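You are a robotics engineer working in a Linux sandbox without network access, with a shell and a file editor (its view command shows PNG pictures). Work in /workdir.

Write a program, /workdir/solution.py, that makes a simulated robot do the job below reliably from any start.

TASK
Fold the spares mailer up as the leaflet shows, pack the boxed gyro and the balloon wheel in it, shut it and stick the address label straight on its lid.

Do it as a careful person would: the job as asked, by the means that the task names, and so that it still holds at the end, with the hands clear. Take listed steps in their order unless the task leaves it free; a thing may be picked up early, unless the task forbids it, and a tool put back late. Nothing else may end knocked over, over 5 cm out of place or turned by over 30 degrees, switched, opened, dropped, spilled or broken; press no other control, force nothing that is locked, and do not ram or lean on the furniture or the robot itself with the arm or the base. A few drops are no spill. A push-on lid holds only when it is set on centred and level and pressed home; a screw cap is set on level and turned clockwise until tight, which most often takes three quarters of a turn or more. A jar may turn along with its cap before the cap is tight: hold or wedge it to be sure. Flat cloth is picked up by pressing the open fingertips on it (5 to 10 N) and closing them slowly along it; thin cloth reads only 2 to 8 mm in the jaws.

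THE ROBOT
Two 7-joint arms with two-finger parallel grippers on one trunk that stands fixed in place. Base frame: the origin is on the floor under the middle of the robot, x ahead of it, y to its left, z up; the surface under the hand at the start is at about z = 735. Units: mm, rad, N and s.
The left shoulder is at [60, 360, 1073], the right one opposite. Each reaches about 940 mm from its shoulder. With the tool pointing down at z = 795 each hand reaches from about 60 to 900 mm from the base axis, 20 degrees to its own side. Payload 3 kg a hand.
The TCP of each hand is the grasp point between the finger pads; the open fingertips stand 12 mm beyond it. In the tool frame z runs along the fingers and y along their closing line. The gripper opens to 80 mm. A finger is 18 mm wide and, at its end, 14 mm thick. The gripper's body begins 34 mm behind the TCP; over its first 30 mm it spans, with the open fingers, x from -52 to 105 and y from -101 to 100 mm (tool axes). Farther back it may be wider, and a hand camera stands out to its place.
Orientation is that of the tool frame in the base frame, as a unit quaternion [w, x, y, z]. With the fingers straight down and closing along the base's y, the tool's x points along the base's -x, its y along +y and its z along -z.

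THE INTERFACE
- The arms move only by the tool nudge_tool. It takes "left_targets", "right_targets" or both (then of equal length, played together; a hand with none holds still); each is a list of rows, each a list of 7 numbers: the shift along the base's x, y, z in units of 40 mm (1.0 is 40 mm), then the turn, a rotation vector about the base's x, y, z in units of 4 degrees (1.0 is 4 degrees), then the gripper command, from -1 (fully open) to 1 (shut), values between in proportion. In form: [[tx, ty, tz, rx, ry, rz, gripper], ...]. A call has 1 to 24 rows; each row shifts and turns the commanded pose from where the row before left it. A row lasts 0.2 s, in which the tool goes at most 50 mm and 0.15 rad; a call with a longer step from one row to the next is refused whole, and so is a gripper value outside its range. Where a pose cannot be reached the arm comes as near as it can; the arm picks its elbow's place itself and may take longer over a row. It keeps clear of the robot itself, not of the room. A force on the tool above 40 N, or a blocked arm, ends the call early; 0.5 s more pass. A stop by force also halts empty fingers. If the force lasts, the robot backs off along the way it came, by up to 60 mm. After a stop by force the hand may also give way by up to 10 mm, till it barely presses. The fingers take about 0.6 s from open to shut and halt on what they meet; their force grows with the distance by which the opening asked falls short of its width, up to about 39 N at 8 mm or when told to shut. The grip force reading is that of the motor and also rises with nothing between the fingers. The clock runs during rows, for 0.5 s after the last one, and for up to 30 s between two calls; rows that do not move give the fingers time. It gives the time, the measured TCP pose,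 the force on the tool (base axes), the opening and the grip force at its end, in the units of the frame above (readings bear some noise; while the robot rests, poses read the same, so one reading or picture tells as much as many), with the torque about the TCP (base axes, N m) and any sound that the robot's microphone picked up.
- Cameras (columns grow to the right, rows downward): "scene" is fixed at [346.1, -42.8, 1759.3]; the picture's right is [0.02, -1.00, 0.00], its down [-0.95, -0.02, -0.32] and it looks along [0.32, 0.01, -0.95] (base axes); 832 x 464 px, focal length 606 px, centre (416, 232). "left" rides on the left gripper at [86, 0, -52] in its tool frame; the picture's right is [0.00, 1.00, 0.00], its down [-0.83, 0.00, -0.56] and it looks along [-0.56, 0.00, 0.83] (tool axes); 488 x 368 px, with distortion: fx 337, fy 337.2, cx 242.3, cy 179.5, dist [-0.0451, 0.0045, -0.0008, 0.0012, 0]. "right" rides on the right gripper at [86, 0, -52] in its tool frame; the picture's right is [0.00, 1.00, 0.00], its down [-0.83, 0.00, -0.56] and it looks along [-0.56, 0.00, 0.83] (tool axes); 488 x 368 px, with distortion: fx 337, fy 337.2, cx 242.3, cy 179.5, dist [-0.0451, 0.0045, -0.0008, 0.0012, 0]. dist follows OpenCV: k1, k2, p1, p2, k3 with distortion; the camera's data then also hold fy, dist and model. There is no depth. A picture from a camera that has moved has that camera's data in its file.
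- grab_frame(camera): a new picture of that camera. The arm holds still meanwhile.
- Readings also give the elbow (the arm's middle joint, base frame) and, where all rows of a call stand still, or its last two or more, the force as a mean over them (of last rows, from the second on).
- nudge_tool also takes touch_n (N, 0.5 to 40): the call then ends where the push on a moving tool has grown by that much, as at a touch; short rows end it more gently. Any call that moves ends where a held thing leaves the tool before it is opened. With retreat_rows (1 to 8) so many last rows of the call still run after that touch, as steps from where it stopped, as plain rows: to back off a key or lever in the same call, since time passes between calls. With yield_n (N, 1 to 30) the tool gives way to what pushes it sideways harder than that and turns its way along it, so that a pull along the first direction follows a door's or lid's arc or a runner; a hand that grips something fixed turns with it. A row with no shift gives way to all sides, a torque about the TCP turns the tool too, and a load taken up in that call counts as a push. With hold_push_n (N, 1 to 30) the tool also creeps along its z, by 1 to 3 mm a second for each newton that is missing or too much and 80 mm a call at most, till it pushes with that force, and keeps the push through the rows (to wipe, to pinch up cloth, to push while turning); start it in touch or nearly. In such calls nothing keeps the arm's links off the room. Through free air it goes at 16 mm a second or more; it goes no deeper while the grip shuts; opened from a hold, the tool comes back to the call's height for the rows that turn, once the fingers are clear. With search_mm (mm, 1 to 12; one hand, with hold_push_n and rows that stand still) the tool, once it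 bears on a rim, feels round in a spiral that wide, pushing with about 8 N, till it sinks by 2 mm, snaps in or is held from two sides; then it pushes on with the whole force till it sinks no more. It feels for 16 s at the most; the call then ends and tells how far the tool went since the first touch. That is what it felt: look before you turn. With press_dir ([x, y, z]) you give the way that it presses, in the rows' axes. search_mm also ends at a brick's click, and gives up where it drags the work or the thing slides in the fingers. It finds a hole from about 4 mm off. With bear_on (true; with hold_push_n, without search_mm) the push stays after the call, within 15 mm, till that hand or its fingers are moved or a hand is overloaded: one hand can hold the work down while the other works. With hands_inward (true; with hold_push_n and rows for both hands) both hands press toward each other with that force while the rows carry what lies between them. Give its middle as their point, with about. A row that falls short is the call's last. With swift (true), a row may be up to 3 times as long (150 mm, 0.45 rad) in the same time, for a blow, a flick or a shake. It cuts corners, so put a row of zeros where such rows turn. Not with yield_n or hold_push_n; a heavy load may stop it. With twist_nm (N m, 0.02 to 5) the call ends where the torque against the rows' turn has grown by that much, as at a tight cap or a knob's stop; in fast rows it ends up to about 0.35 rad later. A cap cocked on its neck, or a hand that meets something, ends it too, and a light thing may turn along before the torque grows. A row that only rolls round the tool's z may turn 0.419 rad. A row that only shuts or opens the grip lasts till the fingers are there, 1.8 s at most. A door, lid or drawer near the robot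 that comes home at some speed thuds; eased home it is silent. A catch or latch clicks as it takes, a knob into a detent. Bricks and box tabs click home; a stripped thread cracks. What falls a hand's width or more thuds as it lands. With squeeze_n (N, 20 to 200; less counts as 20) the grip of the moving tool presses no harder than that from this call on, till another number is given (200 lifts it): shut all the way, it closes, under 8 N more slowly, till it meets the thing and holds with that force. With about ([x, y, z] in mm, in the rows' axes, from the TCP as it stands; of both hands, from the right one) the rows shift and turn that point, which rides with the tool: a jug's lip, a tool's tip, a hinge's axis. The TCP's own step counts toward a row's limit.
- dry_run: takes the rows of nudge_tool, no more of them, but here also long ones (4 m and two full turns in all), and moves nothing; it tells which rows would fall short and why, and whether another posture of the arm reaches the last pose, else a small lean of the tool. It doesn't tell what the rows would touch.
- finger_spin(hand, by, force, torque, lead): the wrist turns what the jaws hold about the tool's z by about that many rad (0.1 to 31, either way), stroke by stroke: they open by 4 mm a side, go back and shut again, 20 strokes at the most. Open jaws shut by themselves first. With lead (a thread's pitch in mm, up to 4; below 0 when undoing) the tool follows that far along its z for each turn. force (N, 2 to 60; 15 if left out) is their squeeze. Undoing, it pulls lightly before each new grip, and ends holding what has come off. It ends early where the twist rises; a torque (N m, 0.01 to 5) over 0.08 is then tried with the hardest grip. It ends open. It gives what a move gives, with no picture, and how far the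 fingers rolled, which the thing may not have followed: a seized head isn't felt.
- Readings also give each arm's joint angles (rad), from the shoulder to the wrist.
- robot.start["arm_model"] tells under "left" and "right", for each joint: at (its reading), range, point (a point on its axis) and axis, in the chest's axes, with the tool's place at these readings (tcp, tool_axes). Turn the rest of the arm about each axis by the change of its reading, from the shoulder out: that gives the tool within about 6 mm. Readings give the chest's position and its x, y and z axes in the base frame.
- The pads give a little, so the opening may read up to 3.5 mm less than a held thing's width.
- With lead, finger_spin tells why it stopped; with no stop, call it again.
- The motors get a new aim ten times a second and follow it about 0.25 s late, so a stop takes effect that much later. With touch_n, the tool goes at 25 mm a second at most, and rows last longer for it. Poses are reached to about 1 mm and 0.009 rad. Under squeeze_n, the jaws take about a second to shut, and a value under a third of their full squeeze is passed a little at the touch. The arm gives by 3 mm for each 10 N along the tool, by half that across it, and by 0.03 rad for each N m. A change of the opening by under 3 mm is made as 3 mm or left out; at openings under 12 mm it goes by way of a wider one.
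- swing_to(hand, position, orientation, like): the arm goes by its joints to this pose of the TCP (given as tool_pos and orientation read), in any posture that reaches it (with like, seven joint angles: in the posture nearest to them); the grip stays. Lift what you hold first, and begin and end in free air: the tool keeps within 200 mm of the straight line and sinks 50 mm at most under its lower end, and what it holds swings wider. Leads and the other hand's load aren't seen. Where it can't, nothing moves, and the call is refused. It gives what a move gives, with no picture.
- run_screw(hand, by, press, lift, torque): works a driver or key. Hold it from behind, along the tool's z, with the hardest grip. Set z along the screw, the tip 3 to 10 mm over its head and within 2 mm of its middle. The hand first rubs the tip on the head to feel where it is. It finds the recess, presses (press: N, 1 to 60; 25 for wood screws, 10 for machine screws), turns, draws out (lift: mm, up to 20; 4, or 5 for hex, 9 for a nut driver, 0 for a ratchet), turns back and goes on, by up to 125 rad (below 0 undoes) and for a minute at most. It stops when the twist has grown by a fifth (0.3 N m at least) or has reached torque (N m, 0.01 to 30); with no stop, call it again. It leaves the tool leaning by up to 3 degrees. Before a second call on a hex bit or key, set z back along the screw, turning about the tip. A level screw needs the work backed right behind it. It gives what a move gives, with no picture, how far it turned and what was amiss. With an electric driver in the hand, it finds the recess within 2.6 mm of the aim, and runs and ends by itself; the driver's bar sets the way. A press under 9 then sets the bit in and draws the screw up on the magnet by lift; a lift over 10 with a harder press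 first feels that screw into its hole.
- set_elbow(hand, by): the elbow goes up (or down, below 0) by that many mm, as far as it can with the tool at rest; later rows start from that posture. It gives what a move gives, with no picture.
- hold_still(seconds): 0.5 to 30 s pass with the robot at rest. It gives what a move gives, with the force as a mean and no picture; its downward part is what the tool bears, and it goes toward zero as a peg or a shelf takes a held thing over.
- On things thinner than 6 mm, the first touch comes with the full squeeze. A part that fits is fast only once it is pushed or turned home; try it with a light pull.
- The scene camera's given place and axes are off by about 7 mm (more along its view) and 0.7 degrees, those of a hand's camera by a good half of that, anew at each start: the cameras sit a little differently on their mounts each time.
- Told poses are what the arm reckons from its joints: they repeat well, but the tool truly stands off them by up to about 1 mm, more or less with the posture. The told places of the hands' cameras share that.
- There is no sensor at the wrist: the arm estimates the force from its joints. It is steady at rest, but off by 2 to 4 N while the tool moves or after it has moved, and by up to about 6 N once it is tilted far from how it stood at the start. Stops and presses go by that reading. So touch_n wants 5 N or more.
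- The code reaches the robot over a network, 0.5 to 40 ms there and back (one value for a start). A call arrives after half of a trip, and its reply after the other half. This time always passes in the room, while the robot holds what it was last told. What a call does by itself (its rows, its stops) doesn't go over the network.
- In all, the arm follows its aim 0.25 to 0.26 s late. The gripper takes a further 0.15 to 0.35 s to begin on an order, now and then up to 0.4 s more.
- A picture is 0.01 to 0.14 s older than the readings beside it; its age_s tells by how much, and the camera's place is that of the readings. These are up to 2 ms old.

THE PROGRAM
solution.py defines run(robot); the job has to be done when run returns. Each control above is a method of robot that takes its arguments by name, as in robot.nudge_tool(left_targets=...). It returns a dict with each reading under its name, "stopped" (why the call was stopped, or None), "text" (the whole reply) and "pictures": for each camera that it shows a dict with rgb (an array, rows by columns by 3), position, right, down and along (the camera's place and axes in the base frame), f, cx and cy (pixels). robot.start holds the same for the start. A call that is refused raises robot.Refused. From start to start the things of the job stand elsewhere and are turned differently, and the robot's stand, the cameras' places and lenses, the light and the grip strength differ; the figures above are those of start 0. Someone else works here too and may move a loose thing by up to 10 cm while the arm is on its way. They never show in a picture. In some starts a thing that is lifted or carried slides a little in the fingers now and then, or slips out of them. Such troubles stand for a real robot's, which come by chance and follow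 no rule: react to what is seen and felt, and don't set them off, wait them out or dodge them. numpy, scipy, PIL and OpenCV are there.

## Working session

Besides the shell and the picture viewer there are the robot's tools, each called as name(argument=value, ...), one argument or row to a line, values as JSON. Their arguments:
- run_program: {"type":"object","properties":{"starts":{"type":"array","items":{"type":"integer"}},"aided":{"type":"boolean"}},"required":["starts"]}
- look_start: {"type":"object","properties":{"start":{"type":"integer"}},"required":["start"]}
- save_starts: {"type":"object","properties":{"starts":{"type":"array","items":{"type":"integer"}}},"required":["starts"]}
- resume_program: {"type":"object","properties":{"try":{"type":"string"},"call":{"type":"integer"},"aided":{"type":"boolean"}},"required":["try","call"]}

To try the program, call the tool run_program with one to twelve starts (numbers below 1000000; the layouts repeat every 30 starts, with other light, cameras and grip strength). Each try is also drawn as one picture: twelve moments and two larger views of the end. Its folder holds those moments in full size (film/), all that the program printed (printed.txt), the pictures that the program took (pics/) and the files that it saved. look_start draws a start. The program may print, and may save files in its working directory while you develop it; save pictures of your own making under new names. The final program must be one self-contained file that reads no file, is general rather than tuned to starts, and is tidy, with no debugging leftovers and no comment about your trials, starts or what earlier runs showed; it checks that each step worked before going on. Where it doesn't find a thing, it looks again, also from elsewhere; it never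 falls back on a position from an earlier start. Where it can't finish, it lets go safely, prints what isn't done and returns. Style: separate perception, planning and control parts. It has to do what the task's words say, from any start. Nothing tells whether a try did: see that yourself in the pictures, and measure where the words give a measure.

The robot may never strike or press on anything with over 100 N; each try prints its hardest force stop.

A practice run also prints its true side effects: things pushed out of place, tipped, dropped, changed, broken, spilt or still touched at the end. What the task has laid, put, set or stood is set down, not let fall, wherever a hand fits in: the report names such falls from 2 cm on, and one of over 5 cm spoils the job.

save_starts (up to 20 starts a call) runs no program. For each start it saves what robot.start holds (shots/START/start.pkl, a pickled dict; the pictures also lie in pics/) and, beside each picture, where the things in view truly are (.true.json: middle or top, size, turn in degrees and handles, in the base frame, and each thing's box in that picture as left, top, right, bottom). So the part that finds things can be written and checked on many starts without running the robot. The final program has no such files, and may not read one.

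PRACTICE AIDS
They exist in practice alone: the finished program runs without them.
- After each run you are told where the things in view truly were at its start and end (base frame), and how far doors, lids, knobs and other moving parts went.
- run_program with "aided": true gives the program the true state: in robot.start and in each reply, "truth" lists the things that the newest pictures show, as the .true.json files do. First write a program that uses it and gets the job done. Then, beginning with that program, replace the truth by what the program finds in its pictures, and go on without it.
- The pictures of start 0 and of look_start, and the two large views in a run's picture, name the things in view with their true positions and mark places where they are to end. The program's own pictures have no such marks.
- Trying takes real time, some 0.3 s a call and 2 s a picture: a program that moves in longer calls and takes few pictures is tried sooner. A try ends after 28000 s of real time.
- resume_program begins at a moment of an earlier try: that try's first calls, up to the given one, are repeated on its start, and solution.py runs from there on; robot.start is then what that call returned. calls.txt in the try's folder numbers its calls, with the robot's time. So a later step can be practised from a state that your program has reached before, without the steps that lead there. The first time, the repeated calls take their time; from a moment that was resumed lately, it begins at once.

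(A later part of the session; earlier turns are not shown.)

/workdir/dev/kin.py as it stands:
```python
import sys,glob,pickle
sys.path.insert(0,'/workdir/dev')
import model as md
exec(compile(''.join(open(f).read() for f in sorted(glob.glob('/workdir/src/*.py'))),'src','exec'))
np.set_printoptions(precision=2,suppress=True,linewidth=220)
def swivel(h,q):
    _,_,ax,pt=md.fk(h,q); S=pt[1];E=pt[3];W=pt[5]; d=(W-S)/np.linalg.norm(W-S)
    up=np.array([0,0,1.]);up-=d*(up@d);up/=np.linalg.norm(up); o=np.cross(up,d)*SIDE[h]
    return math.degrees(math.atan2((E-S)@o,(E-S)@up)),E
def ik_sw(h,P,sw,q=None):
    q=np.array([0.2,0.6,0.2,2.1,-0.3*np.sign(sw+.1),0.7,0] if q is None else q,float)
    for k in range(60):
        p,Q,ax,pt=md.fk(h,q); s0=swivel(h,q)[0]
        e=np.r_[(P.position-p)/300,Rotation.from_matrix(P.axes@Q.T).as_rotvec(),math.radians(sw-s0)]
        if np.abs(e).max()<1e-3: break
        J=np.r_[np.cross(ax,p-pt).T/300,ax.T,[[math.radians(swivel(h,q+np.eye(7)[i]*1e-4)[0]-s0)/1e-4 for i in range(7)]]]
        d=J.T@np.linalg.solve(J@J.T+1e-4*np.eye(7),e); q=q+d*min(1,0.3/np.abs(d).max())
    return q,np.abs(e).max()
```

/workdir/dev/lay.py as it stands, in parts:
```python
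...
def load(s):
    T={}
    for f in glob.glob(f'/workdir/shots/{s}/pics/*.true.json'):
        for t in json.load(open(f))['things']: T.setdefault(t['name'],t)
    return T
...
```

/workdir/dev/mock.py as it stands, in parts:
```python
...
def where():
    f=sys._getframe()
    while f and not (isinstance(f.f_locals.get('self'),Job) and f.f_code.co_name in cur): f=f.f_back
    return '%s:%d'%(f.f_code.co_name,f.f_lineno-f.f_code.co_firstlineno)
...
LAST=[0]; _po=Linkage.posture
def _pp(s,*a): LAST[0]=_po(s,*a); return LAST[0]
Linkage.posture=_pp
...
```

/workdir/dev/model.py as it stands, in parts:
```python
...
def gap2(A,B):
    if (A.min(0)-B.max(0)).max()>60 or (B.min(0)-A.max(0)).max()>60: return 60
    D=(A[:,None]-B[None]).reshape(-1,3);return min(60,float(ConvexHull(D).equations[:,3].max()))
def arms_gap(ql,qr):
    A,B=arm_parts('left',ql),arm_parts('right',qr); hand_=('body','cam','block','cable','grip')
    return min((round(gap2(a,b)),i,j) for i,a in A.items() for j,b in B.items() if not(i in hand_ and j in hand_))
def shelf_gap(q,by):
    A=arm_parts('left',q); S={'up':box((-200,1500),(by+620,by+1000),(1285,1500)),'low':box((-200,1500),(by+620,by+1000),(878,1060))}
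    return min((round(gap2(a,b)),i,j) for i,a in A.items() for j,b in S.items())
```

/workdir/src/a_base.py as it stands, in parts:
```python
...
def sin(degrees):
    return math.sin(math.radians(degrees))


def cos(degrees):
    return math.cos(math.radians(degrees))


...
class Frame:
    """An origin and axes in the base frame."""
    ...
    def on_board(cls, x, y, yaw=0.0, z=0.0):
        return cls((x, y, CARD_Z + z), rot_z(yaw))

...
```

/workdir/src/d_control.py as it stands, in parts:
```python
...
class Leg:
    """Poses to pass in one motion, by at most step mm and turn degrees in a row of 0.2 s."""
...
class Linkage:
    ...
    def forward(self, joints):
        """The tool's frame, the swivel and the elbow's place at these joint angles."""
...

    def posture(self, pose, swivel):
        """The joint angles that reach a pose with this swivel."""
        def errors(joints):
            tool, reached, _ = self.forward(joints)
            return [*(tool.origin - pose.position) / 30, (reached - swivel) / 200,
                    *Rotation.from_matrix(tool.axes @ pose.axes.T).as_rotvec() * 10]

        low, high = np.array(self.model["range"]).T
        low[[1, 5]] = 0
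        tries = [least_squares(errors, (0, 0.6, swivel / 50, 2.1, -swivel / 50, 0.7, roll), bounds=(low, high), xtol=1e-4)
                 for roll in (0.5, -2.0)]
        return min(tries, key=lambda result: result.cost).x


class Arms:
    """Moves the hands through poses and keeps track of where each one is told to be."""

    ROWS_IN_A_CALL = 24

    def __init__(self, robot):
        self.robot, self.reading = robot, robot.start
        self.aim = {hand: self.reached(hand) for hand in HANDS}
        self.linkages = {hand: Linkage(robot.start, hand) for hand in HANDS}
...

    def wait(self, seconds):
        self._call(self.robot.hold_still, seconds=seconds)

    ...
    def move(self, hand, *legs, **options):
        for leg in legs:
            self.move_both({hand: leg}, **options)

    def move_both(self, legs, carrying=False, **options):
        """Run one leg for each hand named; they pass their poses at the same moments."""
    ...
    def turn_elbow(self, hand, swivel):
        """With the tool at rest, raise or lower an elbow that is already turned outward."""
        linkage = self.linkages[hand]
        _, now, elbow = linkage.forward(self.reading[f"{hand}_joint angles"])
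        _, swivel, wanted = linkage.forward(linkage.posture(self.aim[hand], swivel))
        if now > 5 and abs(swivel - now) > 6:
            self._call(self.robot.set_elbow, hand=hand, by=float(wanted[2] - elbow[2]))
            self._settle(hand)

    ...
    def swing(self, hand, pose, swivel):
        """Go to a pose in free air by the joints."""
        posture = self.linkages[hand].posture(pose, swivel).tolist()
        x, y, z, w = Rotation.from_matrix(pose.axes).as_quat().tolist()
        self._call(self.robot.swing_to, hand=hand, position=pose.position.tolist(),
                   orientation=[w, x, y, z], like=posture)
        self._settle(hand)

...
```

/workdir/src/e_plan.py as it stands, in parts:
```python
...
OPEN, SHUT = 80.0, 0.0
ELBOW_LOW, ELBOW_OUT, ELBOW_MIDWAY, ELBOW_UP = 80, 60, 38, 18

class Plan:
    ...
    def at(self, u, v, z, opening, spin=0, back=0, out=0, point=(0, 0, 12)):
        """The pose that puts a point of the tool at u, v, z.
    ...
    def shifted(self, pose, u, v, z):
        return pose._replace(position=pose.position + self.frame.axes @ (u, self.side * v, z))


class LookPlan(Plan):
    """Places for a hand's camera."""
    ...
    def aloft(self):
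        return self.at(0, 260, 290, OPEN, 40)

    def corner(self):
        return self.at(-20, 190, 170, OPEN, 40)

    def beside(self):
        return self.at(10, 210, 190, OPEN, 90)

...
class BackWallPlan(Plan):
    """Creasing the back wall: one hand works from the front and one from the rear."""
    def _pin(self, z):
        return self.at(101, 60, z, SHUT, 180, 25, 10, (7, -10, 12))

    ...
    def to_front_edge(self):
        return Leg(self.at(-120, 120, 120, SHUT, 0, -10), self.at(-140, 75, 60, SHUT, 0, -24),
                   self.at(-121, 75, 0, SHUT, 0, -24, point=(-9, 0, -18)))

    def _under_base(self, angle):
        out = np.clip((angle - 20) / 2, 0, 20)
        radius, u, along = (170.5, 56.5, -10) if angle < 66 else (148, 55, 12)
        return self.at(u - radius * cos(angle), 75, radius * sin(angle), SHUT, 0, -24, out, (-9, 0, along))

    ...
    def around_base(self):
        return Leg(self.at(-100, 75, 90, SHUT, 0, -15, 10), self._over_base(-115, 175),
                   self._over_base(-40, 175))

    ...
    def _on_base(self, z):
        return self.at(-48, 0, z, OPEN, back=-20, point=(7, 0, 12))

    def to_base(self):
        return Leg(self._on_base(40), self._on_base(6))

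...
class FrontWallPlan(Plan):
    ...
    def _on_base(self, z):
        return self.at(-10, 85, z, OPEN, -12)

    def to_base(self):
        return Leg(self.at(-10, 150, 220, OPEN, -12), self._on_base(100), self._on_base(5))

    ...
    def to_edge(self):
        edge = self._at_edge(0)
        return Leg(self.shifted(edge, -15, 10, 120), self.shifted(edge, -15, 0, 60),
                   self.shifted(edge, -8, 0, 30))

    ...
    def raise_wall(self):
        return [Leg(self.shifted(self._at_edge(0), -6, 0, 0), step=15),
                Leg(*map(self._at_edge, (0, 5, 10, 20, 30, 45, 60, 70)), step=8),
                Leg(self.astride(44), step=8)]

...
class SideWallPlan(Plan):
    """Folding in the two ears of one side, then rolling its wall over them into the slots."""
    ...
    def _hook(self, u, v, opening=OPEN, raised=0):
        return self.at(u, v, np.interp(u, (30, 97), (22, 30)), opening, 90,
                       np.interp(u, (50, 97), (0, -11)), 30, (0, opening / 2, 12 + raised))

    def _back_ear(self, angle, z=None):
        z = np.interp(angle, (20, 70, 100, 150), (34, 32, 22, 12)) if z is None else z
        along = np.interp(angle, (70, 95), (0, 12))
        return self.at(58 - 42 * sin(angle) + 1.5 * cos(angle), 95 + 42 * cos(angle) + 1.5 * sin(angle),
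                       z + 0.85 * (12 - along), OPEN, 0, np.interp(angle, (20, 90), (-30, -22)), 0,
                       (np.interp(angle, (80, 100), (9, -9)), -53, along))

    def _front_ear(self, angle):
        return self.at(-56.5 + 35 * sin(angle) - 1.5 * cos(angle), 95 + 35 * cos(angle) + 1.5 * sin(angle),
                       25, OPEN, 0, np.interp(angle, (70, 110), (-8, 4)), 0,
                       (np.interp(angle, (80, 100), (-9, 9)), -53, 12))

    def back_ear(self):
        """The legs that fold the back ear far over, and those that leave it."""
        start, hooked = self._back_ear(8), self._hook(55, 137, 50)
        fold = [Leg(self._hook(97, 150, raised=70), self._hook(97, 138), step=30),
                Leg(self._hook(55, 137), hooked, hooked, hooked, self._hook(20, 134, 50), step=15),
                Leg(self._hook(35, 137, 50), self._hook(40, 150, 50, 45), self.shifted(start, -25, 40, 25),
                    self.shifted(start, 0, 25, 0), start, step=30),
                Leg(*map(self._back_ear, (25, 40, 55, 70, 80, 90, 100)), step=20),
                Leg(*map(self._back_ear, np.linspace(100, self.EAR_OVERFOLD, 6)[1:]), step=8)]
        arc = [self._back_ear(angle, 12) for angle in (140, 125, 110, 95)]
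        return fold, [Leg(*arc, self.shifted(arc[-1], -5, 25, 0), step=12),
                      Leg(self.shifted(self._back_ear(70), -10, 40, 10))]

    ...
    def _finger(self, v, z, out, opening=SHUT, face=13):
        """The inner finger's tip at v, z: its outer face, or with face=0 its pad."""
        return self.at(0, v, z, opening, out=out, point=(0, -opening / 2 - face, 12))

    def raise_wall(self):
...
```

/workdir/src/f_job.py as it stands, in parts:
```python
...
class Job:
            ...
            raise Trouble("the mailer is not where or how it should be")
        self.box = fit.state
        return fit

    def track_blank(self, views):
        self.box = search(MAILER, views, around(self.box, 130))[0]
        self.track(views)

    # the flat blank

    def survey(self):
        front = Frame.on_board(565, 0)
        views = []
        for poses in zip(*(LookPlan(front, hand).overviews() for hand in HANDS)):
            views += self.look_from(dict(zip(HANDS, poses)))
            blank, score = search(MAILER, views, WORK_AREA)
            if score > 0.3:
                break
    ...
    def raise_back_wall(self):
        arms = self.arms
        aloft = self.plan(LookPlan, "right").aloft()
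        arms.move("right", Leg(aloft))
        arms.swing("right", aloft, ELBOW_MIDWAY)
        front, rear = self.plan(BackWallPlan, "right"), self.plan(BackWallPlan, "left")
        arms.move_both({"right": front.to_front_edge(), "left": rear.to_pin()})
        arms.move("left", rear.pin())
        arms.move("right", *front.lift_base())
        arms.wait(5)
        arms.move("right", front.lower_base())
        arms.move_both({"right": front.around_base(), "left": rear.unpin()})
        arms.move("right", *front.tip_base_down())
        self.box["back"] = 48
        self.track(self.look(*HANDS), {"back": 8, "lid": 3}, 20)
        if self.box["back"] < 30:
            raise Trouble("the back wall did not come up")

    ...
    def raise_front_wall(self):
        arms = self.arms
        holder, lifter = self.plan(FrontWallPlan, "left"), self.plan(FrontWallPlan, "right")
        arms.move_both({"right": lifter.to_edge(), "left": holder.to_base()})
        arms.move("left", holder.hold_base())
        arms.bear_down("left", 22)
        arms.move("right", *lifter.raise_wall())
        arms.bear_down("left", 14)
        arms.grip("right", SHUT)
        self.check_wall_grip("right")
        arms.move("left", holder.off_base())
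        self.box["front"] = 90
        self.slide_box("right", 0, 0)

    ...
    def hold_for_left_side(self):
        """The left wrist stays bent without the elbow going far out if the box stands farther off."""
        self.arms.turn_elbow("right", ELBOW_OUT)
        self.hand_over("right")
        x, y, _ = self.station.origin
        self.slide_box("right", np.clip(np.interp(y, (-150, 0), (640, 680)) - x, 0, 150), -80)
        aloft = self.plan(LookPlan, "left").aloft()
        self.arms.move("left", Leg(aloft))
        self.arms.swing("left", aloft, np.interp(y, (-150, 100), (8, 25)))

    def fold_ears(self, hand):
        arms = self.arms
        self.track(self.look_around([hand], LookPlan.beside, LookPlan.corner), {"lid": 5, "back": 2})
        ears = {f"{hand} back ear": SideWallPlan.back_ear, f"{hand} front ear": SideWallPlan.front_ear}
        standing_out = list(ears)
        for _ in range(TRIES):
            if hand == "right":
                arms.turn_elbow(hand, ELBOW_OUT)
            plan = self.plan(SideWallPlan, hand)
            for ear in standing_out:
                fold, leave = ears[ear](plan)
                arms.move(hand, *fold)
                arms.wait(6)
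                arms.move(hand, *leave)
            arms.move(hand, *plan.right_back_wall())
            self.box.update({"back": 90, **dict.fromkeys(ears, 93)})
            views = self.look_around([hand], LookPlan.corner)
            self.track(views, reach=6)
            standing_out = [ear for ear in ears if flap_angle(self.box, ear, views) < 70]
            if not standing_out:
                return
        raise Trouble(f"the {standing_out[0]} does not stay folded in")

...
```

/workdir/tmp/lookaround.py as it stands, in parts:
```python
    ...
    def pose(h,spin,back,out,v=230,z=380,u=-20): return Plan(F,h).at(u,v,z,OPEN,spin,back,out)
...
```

```bash
cd /workdir/dev && cat > t18.py <<'E'
from kin import *
h='left'
def poses(F):
    S=SideWallPlan(F,h);K=LookPlan(F,h)
    return {'aloft':K.aloft(),'beside':K.beside(),'corner':K.corner(),'hook97':S._hook(97,138),'hook20':S._hook(20,134),'be8':S._back_ear(8),'be90':S._back_ear(90),'fe0':S._front_ear(0),
     'w227':S._finger(227,0,0),'w200':S._finger(200,36,25),'w97':S._finger(97,103,25,80),'w50':S._finger(50,59,25,55,0)}
md.gap2.__defaults__
for by,X in ((-145,640),(-75,660),(-20,675),(30,680)):
    print(by,X)
    for n,P in poses(Frame.on_board(X,by-80)).items():
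        print('  %-7s'%n,' '.join('%5.2f/%3d'%(q[5],md.shelf_gap(q,by)[0]) if e<.01 else '    --   ' for q,e in (ik_sw(h,P,sw) for sw in (25,35,45,55,65,75))))
C=pickle.load(open('../runs/061_start19/dev.pkl','rb'))['calls']
for c in C:
    if c['where'].startswith('raise_back'): print(c['n'],c['where'],c['left_joint angles'],round(swivel('left',c['left_joint angles'])[0]))
E
python3 t18.py
```

```text
-145 640
  aloft    1.22/ 14  1.29/ -6  1.36/-27  1.45/-19  1.54/ -8  1.64/  5
  beside   1.09/ 55  1.15/ 32  1.23/ 17  1.32/ 19  1.42/ 37  1.52/ 23
  corner   1.03/ 58  1.10/ 34  1.18/ 19  1.28/ 20  1.38/ 35  1.49/ 23
  hook97   0.24/ 58  0.29/ 60  0.37/ 35  0.46/ 22  0.56/ 11  0.66/-20
  hook20   0.33/ 58  0.34/ 58  0.41/ 37  0.51/ -2  0.61/-11  0.73/-32
  be8      0.61/ 58  0.72/ 59  0.83/ 55  0.94/ 23  1.04/ 18  1.15/ -6
  be90     0.65/ 58  0.76/ 58  0.87/ 60  0.98/ 49  1.09/ 42  1.20/  9
  fe0      0.66/ 58  0.77/ 53  0.89/ 41  1.01/ 28  1.13/ -2  1.26/ -5
  w227     0.76/ 57  0.84/ 56  0.94/ 36  1.05/  3  1.16/-12  1.27/-20
  w200     0.40/ 56  0.44/ 29  0.51/ 18  0.62/-18  0.73/-56  0.84/-60
  w97      0.50/ 58  0.53/ 50  0.61/ 40  0.70/ 16  0.80/ -8  0.90/-10
  w50      0.53/ 59  0.56/ 59  0.62/ 60  0.70/ 60  0.79/ 47  0.88/ 21
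-75 660
  aloft    1.21/ 50  1.27/ 27  1.35/ 13  1.44/  7  1.53/  9  1.64/ 12
  beside   1.06/ 60  1.12/ 60  1.21/ 43  1.30/ 44  1.40/ 54  1.51/ 42
  corner   0.99/ 60  1.07/ 60  1.16/ 42  1.26/ 43  1.36/ 52  1.48/ 39
  hook97   0.24/ 60  0.28/ 60  0.36/ 60  0.45/ 44  0.56/ 35  0.66/  7
  hook20   0.35/ 60  0.36/ 60  0.42/ 60  0.52/ 23  0.63/  9  0.74/ -9
  be8      0.54/ 60  0.65/ 60  0.77/ 60  0.88/ 43  0.99/ 37  1.10/ 13
  be90     0.59/ 60  0.70/ 60  0.82/ 60  0.94/ 60  1.05/ 58  1.17/ 27
  fe0      0.61/ 60  0.73/ 60  0.85/ 60  0.98/ 47  1.11/ 13  1.24/  6
  w227     0.73/ 60  0.82/ 60  0.93/ 60  1.04/ 25  1.15/ 10  1.27/ -3
  w200     0.43/ 60  0.46/ 59  0.54/ 47  0.64/  6  0.75/-31  0.86/-32
  w97      0.51/ 60  0.54/ 60  0.61/ 60  0.70/ 39  0.81/ 14  0.92/  5
  w50      0.50/ 60  0.54/ 60  0.60/ 60  0.69/ 60  0.78/ 60  0.88/ 39
-20 675
  aloft    1.20/ 60  1.26/ 57  1.34/ 53  1.43/ 39  1.53/ 29  1.64/ 31
  beside   1.04/ 60  1.11/ 60  1.20/ 60  1.29/ 60  1.40/ 60  1.51/ 60
  corner   0.97/ 60  1.05/ 60  1.14/ 60  1.25/ 60  1.36/ 60  1.47/ 57
  hook97   0.27/ 60  0.29/ 60  0.36/ 60  0.46/ 60  0.56/ 58  0.67/ 34
  hook20   0.38/ 60  0.39/ 60  0.45/ 60  0.54/ 40  0.65/ 30  0.76/ 16
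  be8      0.49/ 60  0.61/ 60  0.72/ 60  0.84/ 60  0.95/ 54  1.06/ 34
  be90     0.54/ 60  0.66/ 60  0.78/ 60  0.90/ 60  1.02/ 60  1.14/ 46
  fe0      0.58/ 60  0.70/ 60  0.83/ 60  0.96/ 60  1.09/ 29  1.23/ 24
  w227     0.72/ 60  0.81/ 60  0.92/ 60  1.03/ 43  1.15/ 33  1.26/ 22
  w200     0.47/ 60  0.50/ 60  0.57/ 60  0.66/ 22  0.77/ -5  0.89/-11
  w97      0.53/ 60  0.56/ 60  0.63/ 60  0.72/ 58  0.82/ 36  0.93/ 28
  w50      0.51/ 60  0.54/ 60  0.60/ 60  0.69/ 60  0.79/ 60  0.89/ 59
30 680
  aloft    1.19/ 60  1.25/ 60  1.33/ 60  1.42/ 60  1.53/ 47  1.63/ 47
  beside   1.02/ 60  1.10/ 60  1.18/ 60  1.28/ 60  1.39/ 60  1.50/ 60
  corner   0.95/ 60  1.03/ 60  1.13/ 60  1.24/ 60  1.35/ 60  1.47/ 60
  hook97   0.28/ 60  0.29/ 60  0.36/ 60  0.46/ 60  0.56/ 60  0.68/ 58
  hook20   0.41/ 60  0.40/ 60  0.46/ 60  0.55/ 59  0.66/ 48  0.78/ 42
  be8      0.44/ 60  0.56/ 60  0.68/ 60  0.80/ 60  0.92/ 60  1.03/ 57
  be90     0.50/ 60  0.63/ 60  0.75/ 60  0.87/ 60  1.00/ 60  1.12/ 60
  fe0      0.55/ 60  0.68/ 60  0.81/ 60  0.94/ 60  1.08/ 43  1.21/ 41
  w227     0.70/ 60  0.80/ 60  0.91/ 60  1.02/ 59  1.14/ 52  1.26/ 44
  w200     0.49/ 60  0.52/ 60  0.59/ 60  0.68/ 40  0.79/ 19  0.91/  6
  w97      0.54/ 60  0.57/ 60  0.64/ 60  0.73/ 60  0.83/ 54  0.95/ 49
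  w50      0.50/ 60  0.53/ 60  0.60/ 60  0.69/ 60  0.79/ 60  0.90/ 60
26 raise_back_wall:2 [-0.222, -0.216, 0.223, 2.365, 0.059, 0.988, -0.73] -3
27 raise_back_wall:2 [-1.796, 0.661, 1.941, 2.321, -0.667, 1.183, -0.171] 39
28 raise_back_wall:2 [-1.794, 0.661, 1.941, 2.318, -0.667, 1.185, -0.173] 39
29 raise_back_wall:3 [-1.627, 0.979, 1.895, 2.285, -0.925, 1.403, 0.01] 60
30 raise_back_wall:5 [-0.881, 0.909, 1.107, 2.665, -2.162, 0.89, 2.014] 48
31 raise_back_wall:5 [-0.876, 1.066, 1.042, 2.62, -2.262, 0.983, 1.979] 56
32 raise_back_wall:6 [-0.876, 1.066, 1.04, 2.62, -2.264, 0.981, 1.981] 56
33 raise_back_wall:7 [-1.04, 1.018, 1.258, 2.679, -2.072, 0.993, 1.841] 57
34 raise_back_wall:7 [-1.229, 1.141, 1.407, 2.449, -1.778, 0.695, 1.457] 64
35 raise_back_wall:7 [-1.121, 1.187, 1.365, 2.272, -1.709, 0.702, 1.344] 66
36 raise_back_wall:8 [-1.121, 1.187, 1.367, 2.276, -1.716, 0.7, 1.351] 66
37 raise_back_wall:9 [-1.236, 1.065, 1.384, 2.648, -1.984, 0.799, 1.702] 60
38 raise_back_wall:10 [-1.052, 0.983, 1.613, 2.379, -1.194, 1.159, 1.279] 57
39 raise_back_wall:11 [-0.85, 1.061, 1.183, 2.461, -1.611, 0.935, 1.552] 56
40 raise_back_wall:11 [-1.436, 1.031, 1.71, 2.553, -1.143, 1.203, 0.375] 60
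41 raise_back_wall:13 [-1.435, 1.031, 1.71, 2.552, -1.143, 1.204, 0.377] 60
```

```bash
cd /workdir/dev && cat > t19.py <<'E'
from kin import *
h='right'
def poses(F,sp):
    B=BackWallPlan(F,h)
    return {'pre':B.at(-140,75,60,0,sp,-24),'u0':B.at(-114,75,0,0,sp,-24,0,(-9,0,-10)),'u20':B.at(-103,75,58,0,sp,-24,0,(-9,0,-10)),'u45':B.at(-64,75,120,0,sp,-24,12,(-9,0,-10)),'base':B._on_base(0)}
for y in (-145,-96,0,96):
  for sp in (0,15):
    print(y,sp,' | '.join(n+' '+' '.join('%4.2f'%(q[6]) if e<.01 else ' -- ' for q,e in (ik_sw(h,P,sw) for sw in (30,45,60,75))) for n,P in poses(Frame.on_board(528,y),sp).items()))
E
python3 t19.py
```

```text
-145 0 pre 1.99 1.85 1.73 1.61 | u0 2.21 2.00 1.83 1.66 | u20 2.01 1.85 1.72 1.59 | u45 1.85 1.69 1.58 1.47 | base 1.89 1.80 1.71 1.61
-145 15 pre 1.73 1.59 1.46 1.34 | u0 1.94 1.74 1.56 1.40 | u20 1.74 1.58 1.45 1.32 | u45 1.59 1.43 1.31 1.20 | base 1.89 1.80 1.71 1.61
-96 0 pre 2.05 1.94 1.84 1.73 | u0 2.24 2.07 1.92 1.77 | u20 2.05 1.93 1.81 1.70 | u45 1.94 1.81 1.70 1.59 | base 1.91 1.84 1.77 1.68
-96 15 pre 1.79 1.68 1.58 1.47 | u0 1.98 1.81 1.66 1.51 | u20 1.79 1.66 1.55 1.43 | u45 1.67 1.54 1.43 1.33 | base 1.91 1.84 1.77 1.68
0 0 pre 2.11 2.05 1.99 1.91 | u0 2.26 2.15 2.04 1.92 | u20 2.10 2.02 1.94 1.85 | u45 2.03 1.95 1.87 1.78 | base 1.90 1.88 1.83 1.76
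0 15 pre 1.85 1.79 1.72 1.64 | u0 1.99 1.88 1.77 1.66 | u20 1.83 1.76 1.68 1.59 | u45 1.77 1.69 1.60 1.51 | base 1.90 1.88 1.83 1.76
96 0 pre 2.11 2.09 2.05 1.99 | u0 2.21 2.15 2.08 1.99 | u20 2.08 2.05 2.00 1.93 | u45 2.06 2.01 1.96 1.88 | base 1.85 1.86 1.83 1.79
96 15 pre 1.84 1.82 1.78 1.72 | u0 1.95 1.89 1.81 1.72 | u20 1.82 1.78 1.73 1.66 | u45 1.79 1.75 1.69 1.62 | base 1.85 1.86 1.83 1.79
```

```bash
cd /workdir && python3 - <<'E'
p='src/e_plan.py'; s=open(p).read()
s=s.replace('''        return Leg(self.at(-120, 120, 120, SHUT, 0, -10), self.at(-140, 75, 60, SHUT, 0, -24),
                   self.at(-121, 75, 0, SHUT, 0, -24, point=(-9, 0, -18)))''','''        return Leg(self.at(-120, 120, 120, SHUT, 15, -10), self.at(-140, 75, 60, SHUT, 15, -24),
                   self.at(-121, 75, 0, SHUT, 15, -24, point=(-9, 9, -18)))''')
s=s.replace("SHUT, 0, -24, out, (-9, 0, along))","SHUT, 15, -24, out, (-9, 9, along))")
s=s.replace("self.at(-100, 75, 90, SHUT, 0, -15, 10)","self.at(-100, 75, 90, SHUT, 10, -15, 10)")
s=s.replace('''    def back_ear(self):
        """The legs that fold the back ear far over, and those that leave it."""
        start, hooked = self._back_ear(8), self._hook(55, 137, 50)
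        fold = [Leg(self._hook(97, 150, raised=70), self._hook(97, 138), step=30),
                Leg(self._hook(55, 137), hooked, hooked, hooked, self._hook(20, 134, 50), step=15),
                Leg(self._hook(35, 137, 50), self._hook(40, 150, 50, 45), self.shifted(start, -25, 40, 25),
                    self.shifted(start, 0, 25, 0), start, step=30),
''','''    def hook_back_ear(self):
        """Creasing the back wall has bent its ears backward; a finger pulls one forward again."""
        hooked = self._hook(55, 137, 50)
        return [Leg(self._hook(97, 150, raised=70), self._hook(97, 138), step=30),
                Leg(self._hook(55, 137), hooked, hooked, hooked, self._hook(20, 134, 50), step=15),
                Leg(self._hook(35, 137, 50), self._hook(40, 150, 50, 45), self.at(10, 215, 70, OPEN, 10, 5),
                    step=30)]

    def back_ear(self):
        """The legs that fold the back ear far over, and those that leave it."""
        start = self._back_ear(8)
        fold = [Leg(self.shifted(start, -25, 40, 25), self.shifted(start, 0, 25, 0), start, step=30),
''')
s=s.replace('''        return self.at(0, 260, 290, OPEN, 40)''','''        return self.at(0, 230, 270, OPEN, 40)''')
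open(p,'w').write(s)
p='src/f_job.py'; s=open(p).read()
s=s.replace('''        arms.swing("right", aloft, ELBOW_MIDWAY)
''','''        arms.swing("right", aloft, ELBOW_MIDWAY)
        arms.turn_elbow("right", ELBOW_OUT)
''')
s=s.replace("np.interp(y, (-150, 100), (8, 25))","ELBOW_UP")
s=s.replace('''            if hand == "right":
                arms.turn_elbow(hand, ELBOW_OUT)
            plan = self.plan(SideWallPlan, hand)
            for ear in standing_out:
''','''            plan = self.plan(SideWallPlan, hand)
            arms.turn_elbow(hand, {"left": ELBOW_UP, "right": ELBOW_OUT}[hand])
            arms.move(hand, *plan.hook_back_ear())
            arms.turn_elbow(hand, {"left": 45, "right": ELBOW_OUT}[hand])
            for ear in standing_out:
''')
s=s.replace('''        if hand == "right":
            arms.turn_elbow(hand, ELBOW_OUT)
        arms.move(hand, *self.plan(SideWallPlan, hand).raise_wall())''','''        arms.turn_elbow(hand, {"left": ELBOW_UP, "right": ELBOW_OUT}[hand])
        arms.move(hand, *self.plan(SideWallPlan, hand).raise_wall())''')
open(p,'w').write(s)
E
cd dev; for s in 3 19 22; do python3 mock.py $s q > ../tmp/m$s.txt; grep -E "^(rais|creas|fold|lock|tak|lett)" ../tmp/m$s.txt;  grep -E "fold_ears|hold_for_left" ../tmp/m$s.txt | grep "'l'" | sed 's/[][(),]//g' | awk '{printf "%s:%s/%s/%s ",$1,$9,$11,$12}'; echo; done
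```

```text
raising the back wall    t= 59  | l q6  0.77 sw   3.. 37 lim 0.40(2) shelf   57 | r q6  0.39 sw  -1.. 59 lim 0.18(4) 
creasing the back wall   t= 94  | l q6  0.88 sw   8.. 35 lim 0.53(2) shelf   33 | r q6  0.27 sw   9.. 35 lim 0.13(7) 
raising the front wall   t=111  | l q6  0.54 sw   4.. 10 lim 0.82(4) shelf   35 | r q6 -0.58 sw -19.. 24 lim 0.00(3) 
taking it in the left hand t=118  | l q6  0.64 sw  10.. 20 lim 0.82(4) shelf   53 | r q6 -0.58 sw -14..-10 lim 0.00(6) 
folding the right ears   t=168  |                                                 | r q6 -0.58 sw -50..  8 lim 0.00(5) 
locking the right wall   t=204  |                                                 | r q6  0.75 sw  49.. 69 lim 0.44(2) 
taking it in the right hand t=219  | l q6  0.64 sw  11.. 20 lim 0.73(4) shelf   31 | r q6  1.10 sw  61.. 64 lim 0.47(4) 
folding the left ears    t=272  | l q6  0.31 sw  17.. 45 lim 0.51(2) shelf   20 |                                                
locking the left wall    t=307  | l q6  0.41 sw  11.. 28 lim 0.54(2) shelf   45 |                                                
letting go of the tray   t=323  | l q6  0.73 sw  -7.. 16 lim 0.81(4) shelf   60 | r q6  1.10 sw  58.. 66 lim 0.48(4) 
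creasing the wings       t=415  | l q6  0.65 sw -14..  1 lim 0.80(4) shelf   59 | r q6  0.84 sw  18.. 75 lim 0.33(2) 
106:1.17/16/57 107:1.09/26/57 109:1.0/20/60 111:0.31/38/60 112:0.44/44/42 113:0.95/17/59 114:0.66/30/57 115:0.75/34/58 116:0.8/36/60 118:0.7/32/57 119:0.67/30/57 120:0.84/36/22 121:0.77/35/51 122:1.09/45/60 124:0.82/37/55 125:0.98/39/60 126:0.94/39/60 127:0.95/39/60 128:0.95/38/58 129:1.17/44/20 
raising the back wall    t= 59  | l q6  0.65 sw   2.. 34 lim 0.67(4) shelf   60 | r q6  0.59 sw  -0.. 58 lim 0.17(7) 
creasing the back wall   t= 94  | l q6  0.77 sw   3.. 33 lim 0.72(2) shelf   60 | r q6  0.84 sw  40.. 47 lim 0.22(7) 
raising the front wall   t=111  | l q6  0.38 sw  -6.. 15 lim 0.47(4) shelf   60 | r q6  0.90 sw  39.. 53 lim 0.64(2) 
taking it in the left hand t=118  | l q6  0.46 sw   6.. 19 lim 0.41(4) shelf   60 | r q6  0.99 sw  50.. 53 lim 0.64(2) 
folding the right ears   t=170  |                                                 | r q6  0.62 sw  41.. 77 lim 0.22(2) 
locking the right wall   t=204  |                                                 | r q6  0.65 sw  52.. 65 lim 0.43(2) 
taking it in the right hand t=219  | l q6  0.46 sw -30.. 19 lim 0.40(4) shelf   60 | r q6  1.15 sw  60.. 66 lim 0.41(2) 
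folding the left ears    t=272  | l q6  0.37 sw  19.. 49 lim 0.56(2) shelf   60 |                                                
locking the left wall    t=307  | l q6  0.51 sw  11.. 33 lim 0.82(2) shelf   60 |                                                
letting go of the tray   t=324  | l q6  0.65 sw  -6.. 15 lim 0.50(4) shelf   60 | r q6  1.15 sw  58.. 66 lim 0.42(2) 
creasing the wings       t=419  | l q6  0.72 sw -25..  2 lim 0.60(4) shelf   60 | r q6  0.41 sw  19.. 72 lim 0.36(2) 
106:1.17/-30/60 107:1.01/28/60 109:0.89/20/60 111:0.37/46/60 112:0.54/48/60 113:0.87/19/60 114:0.48/33/60 115:0.57/34/60 116:0.62/37/60 118:0.53/33/60 119:0.5/32/60 120:0.72/35/60 121:0.62/34/60 122:0.95/43/60 124:0.69/36/60 125:0.77/38/60 126:0.74/37/60 127:0.75/37/60 128:0.75/36/60 129:1.09/43/60 
raising the back wall    t= 53  | l q6  0.69 sw   3.. 33 lim 0.63(2) shelf   60 | r q6 -0.13 sw  -5.. 15 lim 0.00(7) 
creasing the back wall   t= 88  | l q6  0.77 sw   4.. 31 lim 0.69(2) shelf   60 | r q6  0.35 sw  -9.. 12 lim 0.19(7) 
raising the front wall   t=105  | l q6  0.42 sw   0.. 12 lim 0.59(4) shelf   60 | r q6 -0.27 sw -24.. -6 lim 0.00(3) 
taking it in the left hand t=112  | l q6  0.51 sw   7.. 19 lim 0.55(4) shelf   60 | r q6  0.42 sw  -7.. -1 lim 0.00(3) 
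folding the right ears   t=162  |                                                 | r q6 -0.11 sw -24.. -1 lim 0.00(3) 
locking the right wall   t=196  |                                                 | r q6  0.49 sw -32.. -2 lim 0.19(3) 
taking it in the right hand t=211  | l q6  0.51 sw   6.. 19 lim 0.50(4) shelf   60 | r q6  0.50 sw -22.. -3 lim 0.30(3) 
folding the left ears    t=264  | l q6  0.34 sw  18.. 47 lim 0.54(2) shelf   60 |                                                
locking the left wall    t=299  | l q6  0.48 sw  11.. 31 lim 0.76(2) shelf   60 |                                                
letting go of the tray   t=315  | l q6  0.67 sw  -7.. 15 lim 0.60(4) shelf   60 | r q6  0.50 sw -21.. -3 lim 0.29(3) 
creasing the wings       t=397  | l q6  0.70 sw -11.. -1 lim 0.68(4) shelf   60 | r q6  0.74 sw -27.. -2 lim 0.21(3) 
103:1.14/19/60 104:1.05/27/60 106:0.94/20/60 108:0.34/43/60 109:0.49/46/60 110:0.91/18/60 111:0.55/31/60 112:0.64/34/60 113:0.69/36/60 115:0.6/33/60 116:0.57/31/60 117:0.77/35/60 118:0.69/34/60 119:1.01/44/60 121:0.75/36/60 122:0.86/39/60 123:0.82/38/60 124:0.83/38/60 125:0.83/37/60 126:1.13/44/60 
```

```bash
cd /workdir && python3 - <<'E'
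p='src/d_control.py'; s=open(p).read()
a=s.index('    def posture('); b=s.index('class Arms')
s=s[:a]+'''    def posture(self, pose, swivel):
        """The joint angles that reach a pose with this swivel."""
        def errors(joints):
            tool, reached, _ = self.forward(joints)
            return [*(tool.origin - pose.position) / 300, math.radians(reached - swivel),
                    *Rotation.from_matrix(tool.axes @ pose.axes.T).as_rotvec()]

        low, high = np.array(self.model["range"]).T
        low[[1, 5]] = 0
        seeds = [(-swivel / 80, 0.7, swivel / 50, 2.1, -swivel / 50, 0.8, roll) for roll in (1.0, -0.5, -2.0)]
        return min((least_squares(errors, seed, bounds=(low, high), max_nfev=40) for seed in seeds),
                   key=lambda result: result.cost).x


'''+s[b:]
open(p,'w').write(s)
p='src/f_job.py'; s=open(p).read()
s=s.replace('''            front, rear = self.plan(BackWallPlan, "right"), self.plan(BackWallPlan, "left")
            arms.move_both({"right": front.to_base()''','''            front, rear = self.plan(BackWallPlan, "right"), self.plan(BackWallPlan, "left")
            arms.turn_elbow("right", ELBOW_OUT)
            arms.move_both({"right": front.to_base()''')
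s=s.replace('''        arms.move_both({"right": lifter.to_edge()''','''        arms.turn_elbow("right", ELBOW_OUT)
        arms.move_both({"right": lifter.to_edge()''')
s=s.replace('{"left": 45, "right": ELBOW_OUT}','{"left": ELBOW_MIDWAY, "right": ELBOW_OUT}')
open(p,'w').write(s)
p='dev/mock.py'; s=open(p).read()
s=s.replace("def _pp(s,*a): LAST[0]=_po(s,*a); return LAST[0]","""def _pp(s,P,sw):
    LAST[0]=_po(s,P,sw); t,r,_=s.forward(LAST[0])
    if abs(r-sw)>1 or np.linalg.norm(t.origin-P.position)>1: print('POSTURE MISSED',where(),sw,r,LAST[0])
    return LAST[0]""")
open(p,'w').write(s)
E
cd dev; for s in 3 19 22 0; do python3 mock.py $s ; done
```

```text
finding the things       t= 10  | l q6  0.78 sw  -0..  6 lim 0.79(4) shelf   18 | r q6  0.67 sw  -2..  1 lim 0.60(4) 
placing the blank        t= 25  | l q6  0.53 sw  -6..  3 lim 0.06(7) shelf   58 | r q6  0.35 sw  -2..  1 lim 0.47(7) 
raising the back wall    t= 59  | l q6  0.77 sw   3.. 37 lim 0.40(2) shelf   57 | r q6  0.39 sw  -1.. 59 lim 0.18(4) 
creasing the back wall   t= 96  | l q6  0.88 sw   8.. 35 lim 0.53(2) shelf   33 | r q6  0.81 sw  48.. 58 lim 0.31(7) 
raising the front wall   t=113  | l q6  0.54 sw   4.. 10 lim 0.82(4) shelf   35 | r q6  0.83 sw  49.. 54 lim 0.21(4) 
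taking it in the left hand t=120  | l q6  0.64 sw  10.. 20 lim 0.82(4) shelf   53 | r q6  0.94 sw  53.. 54 lim 0.47(4) 
folding the right ears   t=172  |                                                 | r q6  0.67 sw  45.. 81 lim 0.19(2) 
locking the right wall   t=206  |                                                 | r q6  0.69 sw  45.. 65 lim 0.49(2) 
taking it in the right hand t=220  | l q6  0.64 sw  11.. 20 lim 0.73(4) shelf   31 | r q6  1.04 sw  57.. 61 lim 0.47(4) 
folding the left ears    t=273  | l q6  0.31 sw  17.. 45 lim 0.51(2) shelf   29 |                                                
locking the left wall    t=309  | l q6  0.41 sw  11.. 28 lim 0.54(2) shelf   45 |                                                
letting go of the tray   t=324  | l q6  0.73 sw  -7.. 16 lim 0.81(4) shelf   60 | r q6  1.04 sw  54.. 63 lim 0.48(4) 
packing the gyro         t=346  | l q6  0.44 sw -19.. -3 lim 0.75(4) shelf   54 |                                                
packing the wheel        t=363  | l q6  0.42 sw -17.. -7 lim 0.73(4) shelf   60 |                                                
creasing the wings       t=417  | l q6  0.65 sw -14..  1 lim 0.80(4) shelf   59 | r q6  0.84 sw  18.. 75 lim 0.33(2) 
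shutting the lid         t=451  | l q6  0.44 sw  -6..  1 lim 0.71(4) shelf   58 | r q6  0.88 sw  49.. 58 lim 0.52(4) 
peeling the label        t=472  |                                                 | r q6  0.32 sw  43.. 62 lim 0.34(5) 
sticking the label on    t=527  | l q6  0.73 sw -16..  6 lim 0.80(2) shelf   60 | r q6  0.35 sw  46.. 57 lim 0.09(4) 
finding the things       t= 10  | l q6  0.68 sw  -2..  3 lim 0.62(4) shelf   60 | r q6  0.74 sw  -0..  3 lim 0.84(4) 
placing the blank        t= 25  | l q6  0.36 sw   1..  3 lim 0.31(7) shelf   60 | r q6  0.49 sw  -7..  1 lim 0.14(7) 
raising the back wall    t= 59  | l q6  0.65 sw   2.. 34 lim 0.67(4) shelf   60 | r q6  0.59 sw  -0.. 58 lim 0.17(7) 
creasing the back wall   t= 96  | l q6  0.77 sw   3.. 33 lim 0.72(2) shelf   60 | r q6  0.99 sw  51.. 58 lim 0.22(7) 
raising the front wall   t=113  | l q6  0.38 sw  -6.. 15 lim 0.47(4) shelf   60 | r q6  1.03 sw  50.. 62 lim 0.52(2) 
taking it in the left hand t=120  | l q6  0.46 sw   6.. 19 lim 0.41(4) shelf   60 | r q6  1.09 sw  59.. 62 lim 0.52(2) 
folding the right ears   t=172  |                                                 | r q6  0.62 sw  47.. 77 lim 0.22(2) 
locking the right wall   t=206  |                                                 | r q6  0.65 sw  52.. 65 lim 0.43(2) 
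taking it in the right hand t=221  | l q6  0.46 sw -30.. 19 lim 0.40(4) shelf   60 | r q6  1.15 sw  60.. 66 lim 0.41(2) 
folding the left ears    t=274  | l q6  0.30 sw  19.. 49 lim 0.56(2) shelf   60 |                                                
locking the left wall    t=309  | l q6  0.51 sw  11.. 33 lim 0.82(2) shelf   60 |                                                
letting go of the tray   t=326  | l q6  0.65 sw  -6.. 15 lim 0.50(4) shelf   60 | r q6  1.15 sw  58.. 66 lim 0.42(2) 
packing the gyro         t=350  | l q6  0.43 sw -21..  1 lim 0.56(4) shelf   60 |                                                
packing the wheel        t=367  | l q6  0.43 sw -20.. -6 lim 0.56(4) shelf   60 |                                                
creasing the wings       t=421  | l q6  0.72 sw -25..  2 lim 0.60(4) shelf   60 | r q6  0.41 sw  19.. 72 lim 0.36(2) 
shutting the lid         t=455  | l q6  0.52 sw -25..  5 lim 0.46(4) shelf   60 | r q6  1.00 sw  45.. 58 lim 0.64(2) 
peeling the label        t=476  |                                                 | r q6  0.74 sw  42.. 58 lim 0.41(5) 
sticking the label on    t=531  | l q6  0.64 sw -31.. -8 lim 0.51(4) shelf   60 | r q6  0.78 sw  49.. 57 lim 0.35(4) 
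finding the things       t= 10  | l q6  0.74 sw   0..  5 lim 0.85(4) shelf   60 | r q6  0.68 sw   1..  2 lim 0.65(4) 
placing the blank        t= 19  | l q6  0.74 sw   2..  3 lim 0.85(4) shelf   60 | r q6  0.25 sw   1..  1 lim 0.56(4) 
raising the back wall    t= 53  | l q6  0.69 sw   3.. 33 lim 0.63(2) shelf   60 | r q6  0.47 sw  -1.. 58 lim 0.18(7) 
creasing the back wall   t= 90  | l q6  0.77 sw   4.. 31 lim 0.69(2) shelf   60 | r q6  0.92 sw  50.. 58 lim 0.22(7) 
raising the front wall   t=107  | l q6  0.42 sw   0.. 12 lim 0.59(4) shelf   60 | r q6  0.94 sw  48.. 58 lim 0.44(4) 
taking it in the left hand t=114  | l q6  0.51 sw   7.. 19 lim 0.55(4) shelf   60 | r q6  1.02 sw  56.. 58 lim 0.58(4) 
folding the right ears   t=166  |                                                 | r q6  0.66 sw  48.. 79 lim 0.22(2) 
locking the right wall   t=200  |                                                 | r q6  0.66 sw  49.. 66 lim 0.47(2) 
taking it in the right hand t=215  | l q6  0.51 sw   6.. 19 lim 0.50(4) shelf   60 | r q6  1.10 sw  59.. 64 lim 0.47(2) 
folding the left ears    t=268  | l q6  0.34 sw  18.. 47 lim 0.54(2) shelf   60 |                                                
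locking the left wall    t=303  | l q6  0.48 sw  11.. 31 lim 0.76(2) shelf   60 |                                                
letting go of the tray   t=319  | l q6  0.67 sw  -7.. 15 lim 0.60(4) shelf   60 | r q6  1.10 sw  57.. 65 lim 0.47(2) 
packing the gyro         t=338  | l q6  0.34 sw -15.. -1 lim 0.60(4) shelf   60 |                                                
packing the wheel        t=355  | l q6  0.36 sw -12.. -4 lim 0.60(4) shelf   60 |                                                
creasing the wings       t=409  | l q6  0.70 sw -11.. -1 lim 0.68(4) shelf   60 | r q6  0.58 sw  19.. 74 lim 0.35(2) 
shutting the lid         t=443  | l q6  0.49 sw  -7.. -1 lim 0.54(4) shelf   60 | r q6  0.95 sw  47.. 58 lim 0.66(4) 
peeling the label        t=464  |                                                 | r q6  0.53 sw  43.. 61 lim 0.32(5) 
sticking the label on    t=519  | l q6  0.58 sw -14.. -1 lim 0.60(4) shelf   60 | r q6  0.57 sw  48.. 58 lim 0.19(4) 
finding the things       t= 10  | l q6  0.76 sw  -2..  7 lim 0.69(4) shelf   60 | r q6  0.75 sw   0..  3 lim 0.88(4) 
placing the blank        t= 25  | l q6  0.52 sw  -3..  4 lim 0.25(7) shelf   60 | r q6  0.52 sw  -6..  2 lim 0.32(7) 
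raising the back wall    t= 59  | l q6  0.76 sw   5.. 39 lim 0.44(2) shelf   60 | r q6  0.55 sw   0.. 58 lim 0.32(7) 
creasing the back wall   t= 96  | l q6  0.97 sw  10.. 37 lim 0.48(2) shelf   60 | r q6  0.93 sw  52.. 58 lim 0.35(7) 
raising the front wall   t=112  | l q6  0.49 sw   4.. 11 lim 0.76(4) shelf   60 | r q6  0.96 sw  51.. 61 lim 0.55(2) 
taking it in the left hand t=120  | l q6  0.58 sw  10.. 20 lim 0.71(4) shelf   60 | r q6  1.08 sw  59.. 61 lim 0.55(2) 
folding the right ears   t=172  |                                                 | r q6  0.68 sw  49.. 80 lim 0.18(2) 
locking the right wall   t=205  |                                                 | r q6  0.71 sw  49.. 66 lim 0.44(2) 
taking it in the right hand t=220  | l q6  0.58 sw  11.. 20 lim 0.67(4) shelf   60 | r q6  1.12 sw  58.. 63 lim 0.48(2) 
folding the left ears    t=273  | l q6  0.35 sw  18.. 47 lim 0.54(2) shelf   60 |                                                
locking the left wall    t=308  | l q6  0.49 sw  11.. 31 lim 0.76(2) shelf   60 |                                                
letting go of the tray   t=323  | l q6  0.72 sw  -7.. 15 lim 0.77(4) shelf   60 | r q6  1.12 sw  56.. 64 lim 0.48(2) 
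packing the gyro         t=347  | l q6  0.49 sw -20.. -4 lim 0.79(4) shelf   60 |                                                
packing the wheel        t=363  | l q6  0.47 sw -19..-12 lim 0.78(4) shelf   60 |                                                
creasing the wings       t=417  | l q6  0.78 sw -16.. -4 lim 0.87(4) shelf   60 | r q6  0.66 sw  18.. 74 lim 0.32(2) 
shutting the lid         t=451  | l q6  0.58 sw  -7.. -5 lim 0.72(4) shelf   60 | r q6  0.92 sw  46.. 58 lim 0.65(2) 
peeling the label        t=472  |                                                 | r q6  0.55 sw  42.. 58 lim 0.40(5) 
sticking the label on    t=527  | l q6  0.67 sw -19.. -2 lim 0.77(4) shelf   60 | r q6  0.58 sw  49.. 55 lim 0.35(4) 
```

```bash
cd /workdir && python3 - <<'E'
p='src/d_control.py'; s=open(p).read()
s=s.replace('''    def wait(self, seconds):''','''    def swivel(self, hand):
        return self.linkages[hand].forward(self.reading[f"{hand}_joint angles"])[1]

    def wait(self, seconds):''')
s=s.replace("        _, swivel, wanted = linkage.forward","        _, _, wanted = linkage.forward")
open(p,'w').write(s)
p='src/f_job.py'; s=open(p).read()
s=s.replace('''        aloft = self.plan(LookPlan, "right").aloft()
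        arms.move("right", Leg(aloft))
        arms.swing("right", aloft, ELBOW_MIDWAY)
        arms.turn_elbow("right", ELBOW_OUT)
''','''        self.swing_elbow("right", ELBOW_MIDWAY)
        arms.turn_elbow("right", ELBOW_OUT)
''')
s=s.replace('''        aloft = self.plan(LookPlan, "left").aloft()
        self.arms.move("left", Leg(aloft))
        self.arms.swing("left", aloft, ELBOW_UP)
''','''        if self.arms.swivel("left") < 8:
            self.swing_elbow("left", ELBOW_UP)
''')
s=s.replace('''        aloft = self.plan(LookPlan, "left").aloft()
        self.arms.move("left", Leg(aloft))
        self.arms.swing("left", aloft, -8)
''','''        self.swing_elbow("left", ELBOW_IN)
''')
s=s.replace('''    # the flat blank
''','''    def swing_elbow(self, hand, swivel):
        aloft = self.plan(LookPlan, hand).aloft()
        self.arms.move(hand, Leg(aloft))
        self.arms.swing(hand, aloft, swivel)

    # the flat blank
''')
open(p,'w').write(s)
p='src/e_plan.py'; s=open(p).read()
s=s.replace("ELBOW_LOW, ELBOW_OUT, ELBOW_MIDWAY, ELBOW_UP = 80, 60, 38, 18","ELBOW_LOW, ELBOW_OUT, ELBOW_MIDWAY, ELBOW_UP, ELBOW_IN = 80, 60, 38, 18, -5")
open(p,'w').write(s)
E
cd dev; (python3 mock.py 3 c | grep -v "^[a-z].*t=" > ../tmp/c3.txt &  python3 mock.py 19 c | grep -v "^[a-z].*t=" > ../tmp/c19.txt; wait); cat ../tmp/c3.txt; echo; cat ../tmp/c19.txt; for s in 4 12 21; do python3 mock.py $s | grep pack; done
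```

```text
   near peel_label 10 [(1.5, 'tip+', 'label')]
   near peel_label 12 [(-2.9, 'tip+', 'label')]
   near peel_label 13 [(-2.0, 'tip+', 'label')]

   near raise_back_wall 7 [(-4, 'flat', 'body')]
   near peel_label 10 [(1.6, 'tip+', 'label')]
   near peel_label 12 [(-2.9, 'tip+', 'label')]
   near peel_label 13 [(-2.0, 'tip+', 'label')]
packing the gyro         t=341  | l q6  0.43 sw -16.. -2 lim 0.74(4) shelf   60 |                                                
packing the wheel        t=358  | l q6  0.44 sw -16.. -7 lim 0.74(4) shelf   60 |                                                
packing the gyro         t=338  | l q6  0.36 sw -11.. -1 lim 0.64(4) shelf   60 |                                                
packing the wheel        t=355  | l q6  0.25 sw -10..  0 lim 0.48(4) shelf   60 |                                                
packing the gyro         t=338  | l q6  0.37 sw -12.. -1 lim 0.66(4) shelf   60 |                                                
packing the wheel        t=355  | l q6  0.38 sw -10.. -4 lim 0.67(4) shelf   60 |                                                
```

```bash
cd /workdir && cat > dev/t20.py <<'E'
from kin import *
for by in (96,30,-20,-145):
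  F=Frame.on_board(529,by); A=BackWallPlan(F,'right'); B=BackWallPlan(F,'left')
  for sl in (25,34,45):
    ql,_=ik_sw('left',B._pin(0),sl,[-0.3,1,0.7,1.6,-0.3,1.1,-2.6]); o=[]
    for a in (60,80,90,103):
        o.append(md.arms_gap(ql,ik_sw('right',A._under_base(a),62,[-0.6,1,1.2,2.1,-1.7,0.7,1.5])[0]))
    for v,out in ((85,20),(75,28),(85,28)):
        o.append(md.arms_gap(ql,ik_sw('right',A.at(55-148*cos(103),v,148*sin(103),0,15,-24,out,(-9,9,12)),62,[-0.6,1,1.2,2.1,-1.7,0.7,1.5])[0])[0])
    print(by,sl,md.shelf_gap(ql,by)[0],o)
E
cd dev; python3 t20.py
```

```text
96 25 60 [(60, 'block', 'elbow'), (38, 'flat', 'body'), (15, 'flat', 'body'), (-8, 'flat', 'body'), -3, -3, 6]
96 34 60 [(60, 'block', 'elbow'), (36, 'flat', 'body'), (15, 'flat', 'body'), (-5, 'flat', 'body'), 4, 5, 14]
96 45 60 [(60, 'block', 'elbow'), (40, 'flat', 'body'), (24, 'flat', 'body'), (4, 'flat', 'body'), 13, 15, 24]
30 25 60 [(60, 'block', 'elbow'), (36, 'flat', 'body'), (14, 'flat', 'body'), (-6, 'flat', 'body'), 1, 2, 11]
30 34 60 [(60, 'block', 'elbow'), (37, 'flat', 'body'), (19, 'flat', 'body'), (-1, 'flat', 'body'), 9, 10, 19]
30 45 60 [(60, 'block', 'elbow'), (45, 'flat', 'body'), (28, 'flat', 'body'), (9, 'flat', 'body'), 18, 19, 29]
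-20 25 60 [(60, 'block', 'elbow'), (36, 'flat', 'body'), (15, 'flat', 'body'), (-4, 'flat', 'body'), 4, 5, 14]
-20 34 60 [(60, 'block', 'elbow'), (38, 'flat', 'body'), (22, 'flat', 'body'), (3, 'flat', 'body'), 12, 13, 23]
-20 45 60 [(60, 'block', 'elbow'), (48, 'flat', 'body'), (30, 'flat', 'body'), (12, 'flat', 'body'), 20, 22, 31]
-145 25 60 [(60, 'block', 'elbow'), (40, 'flat', 'body'), (23, 'flat', 'body'), (4, 'flat', 'body'), 13, 14, 24]
-145 34 60 [(60, 'block', 'elbow'), (45, 'flat', 'body'), (28, 'flat', 'body'), (9, 'flat', 'body'), 18, 20, 29]
-145 45 60 [(60, 'block', 'elbow'), (51, 'flat', 'body'), (32, 'flat', 'body'), (15, 'flat', 'body'), 24, 25, 34]
```

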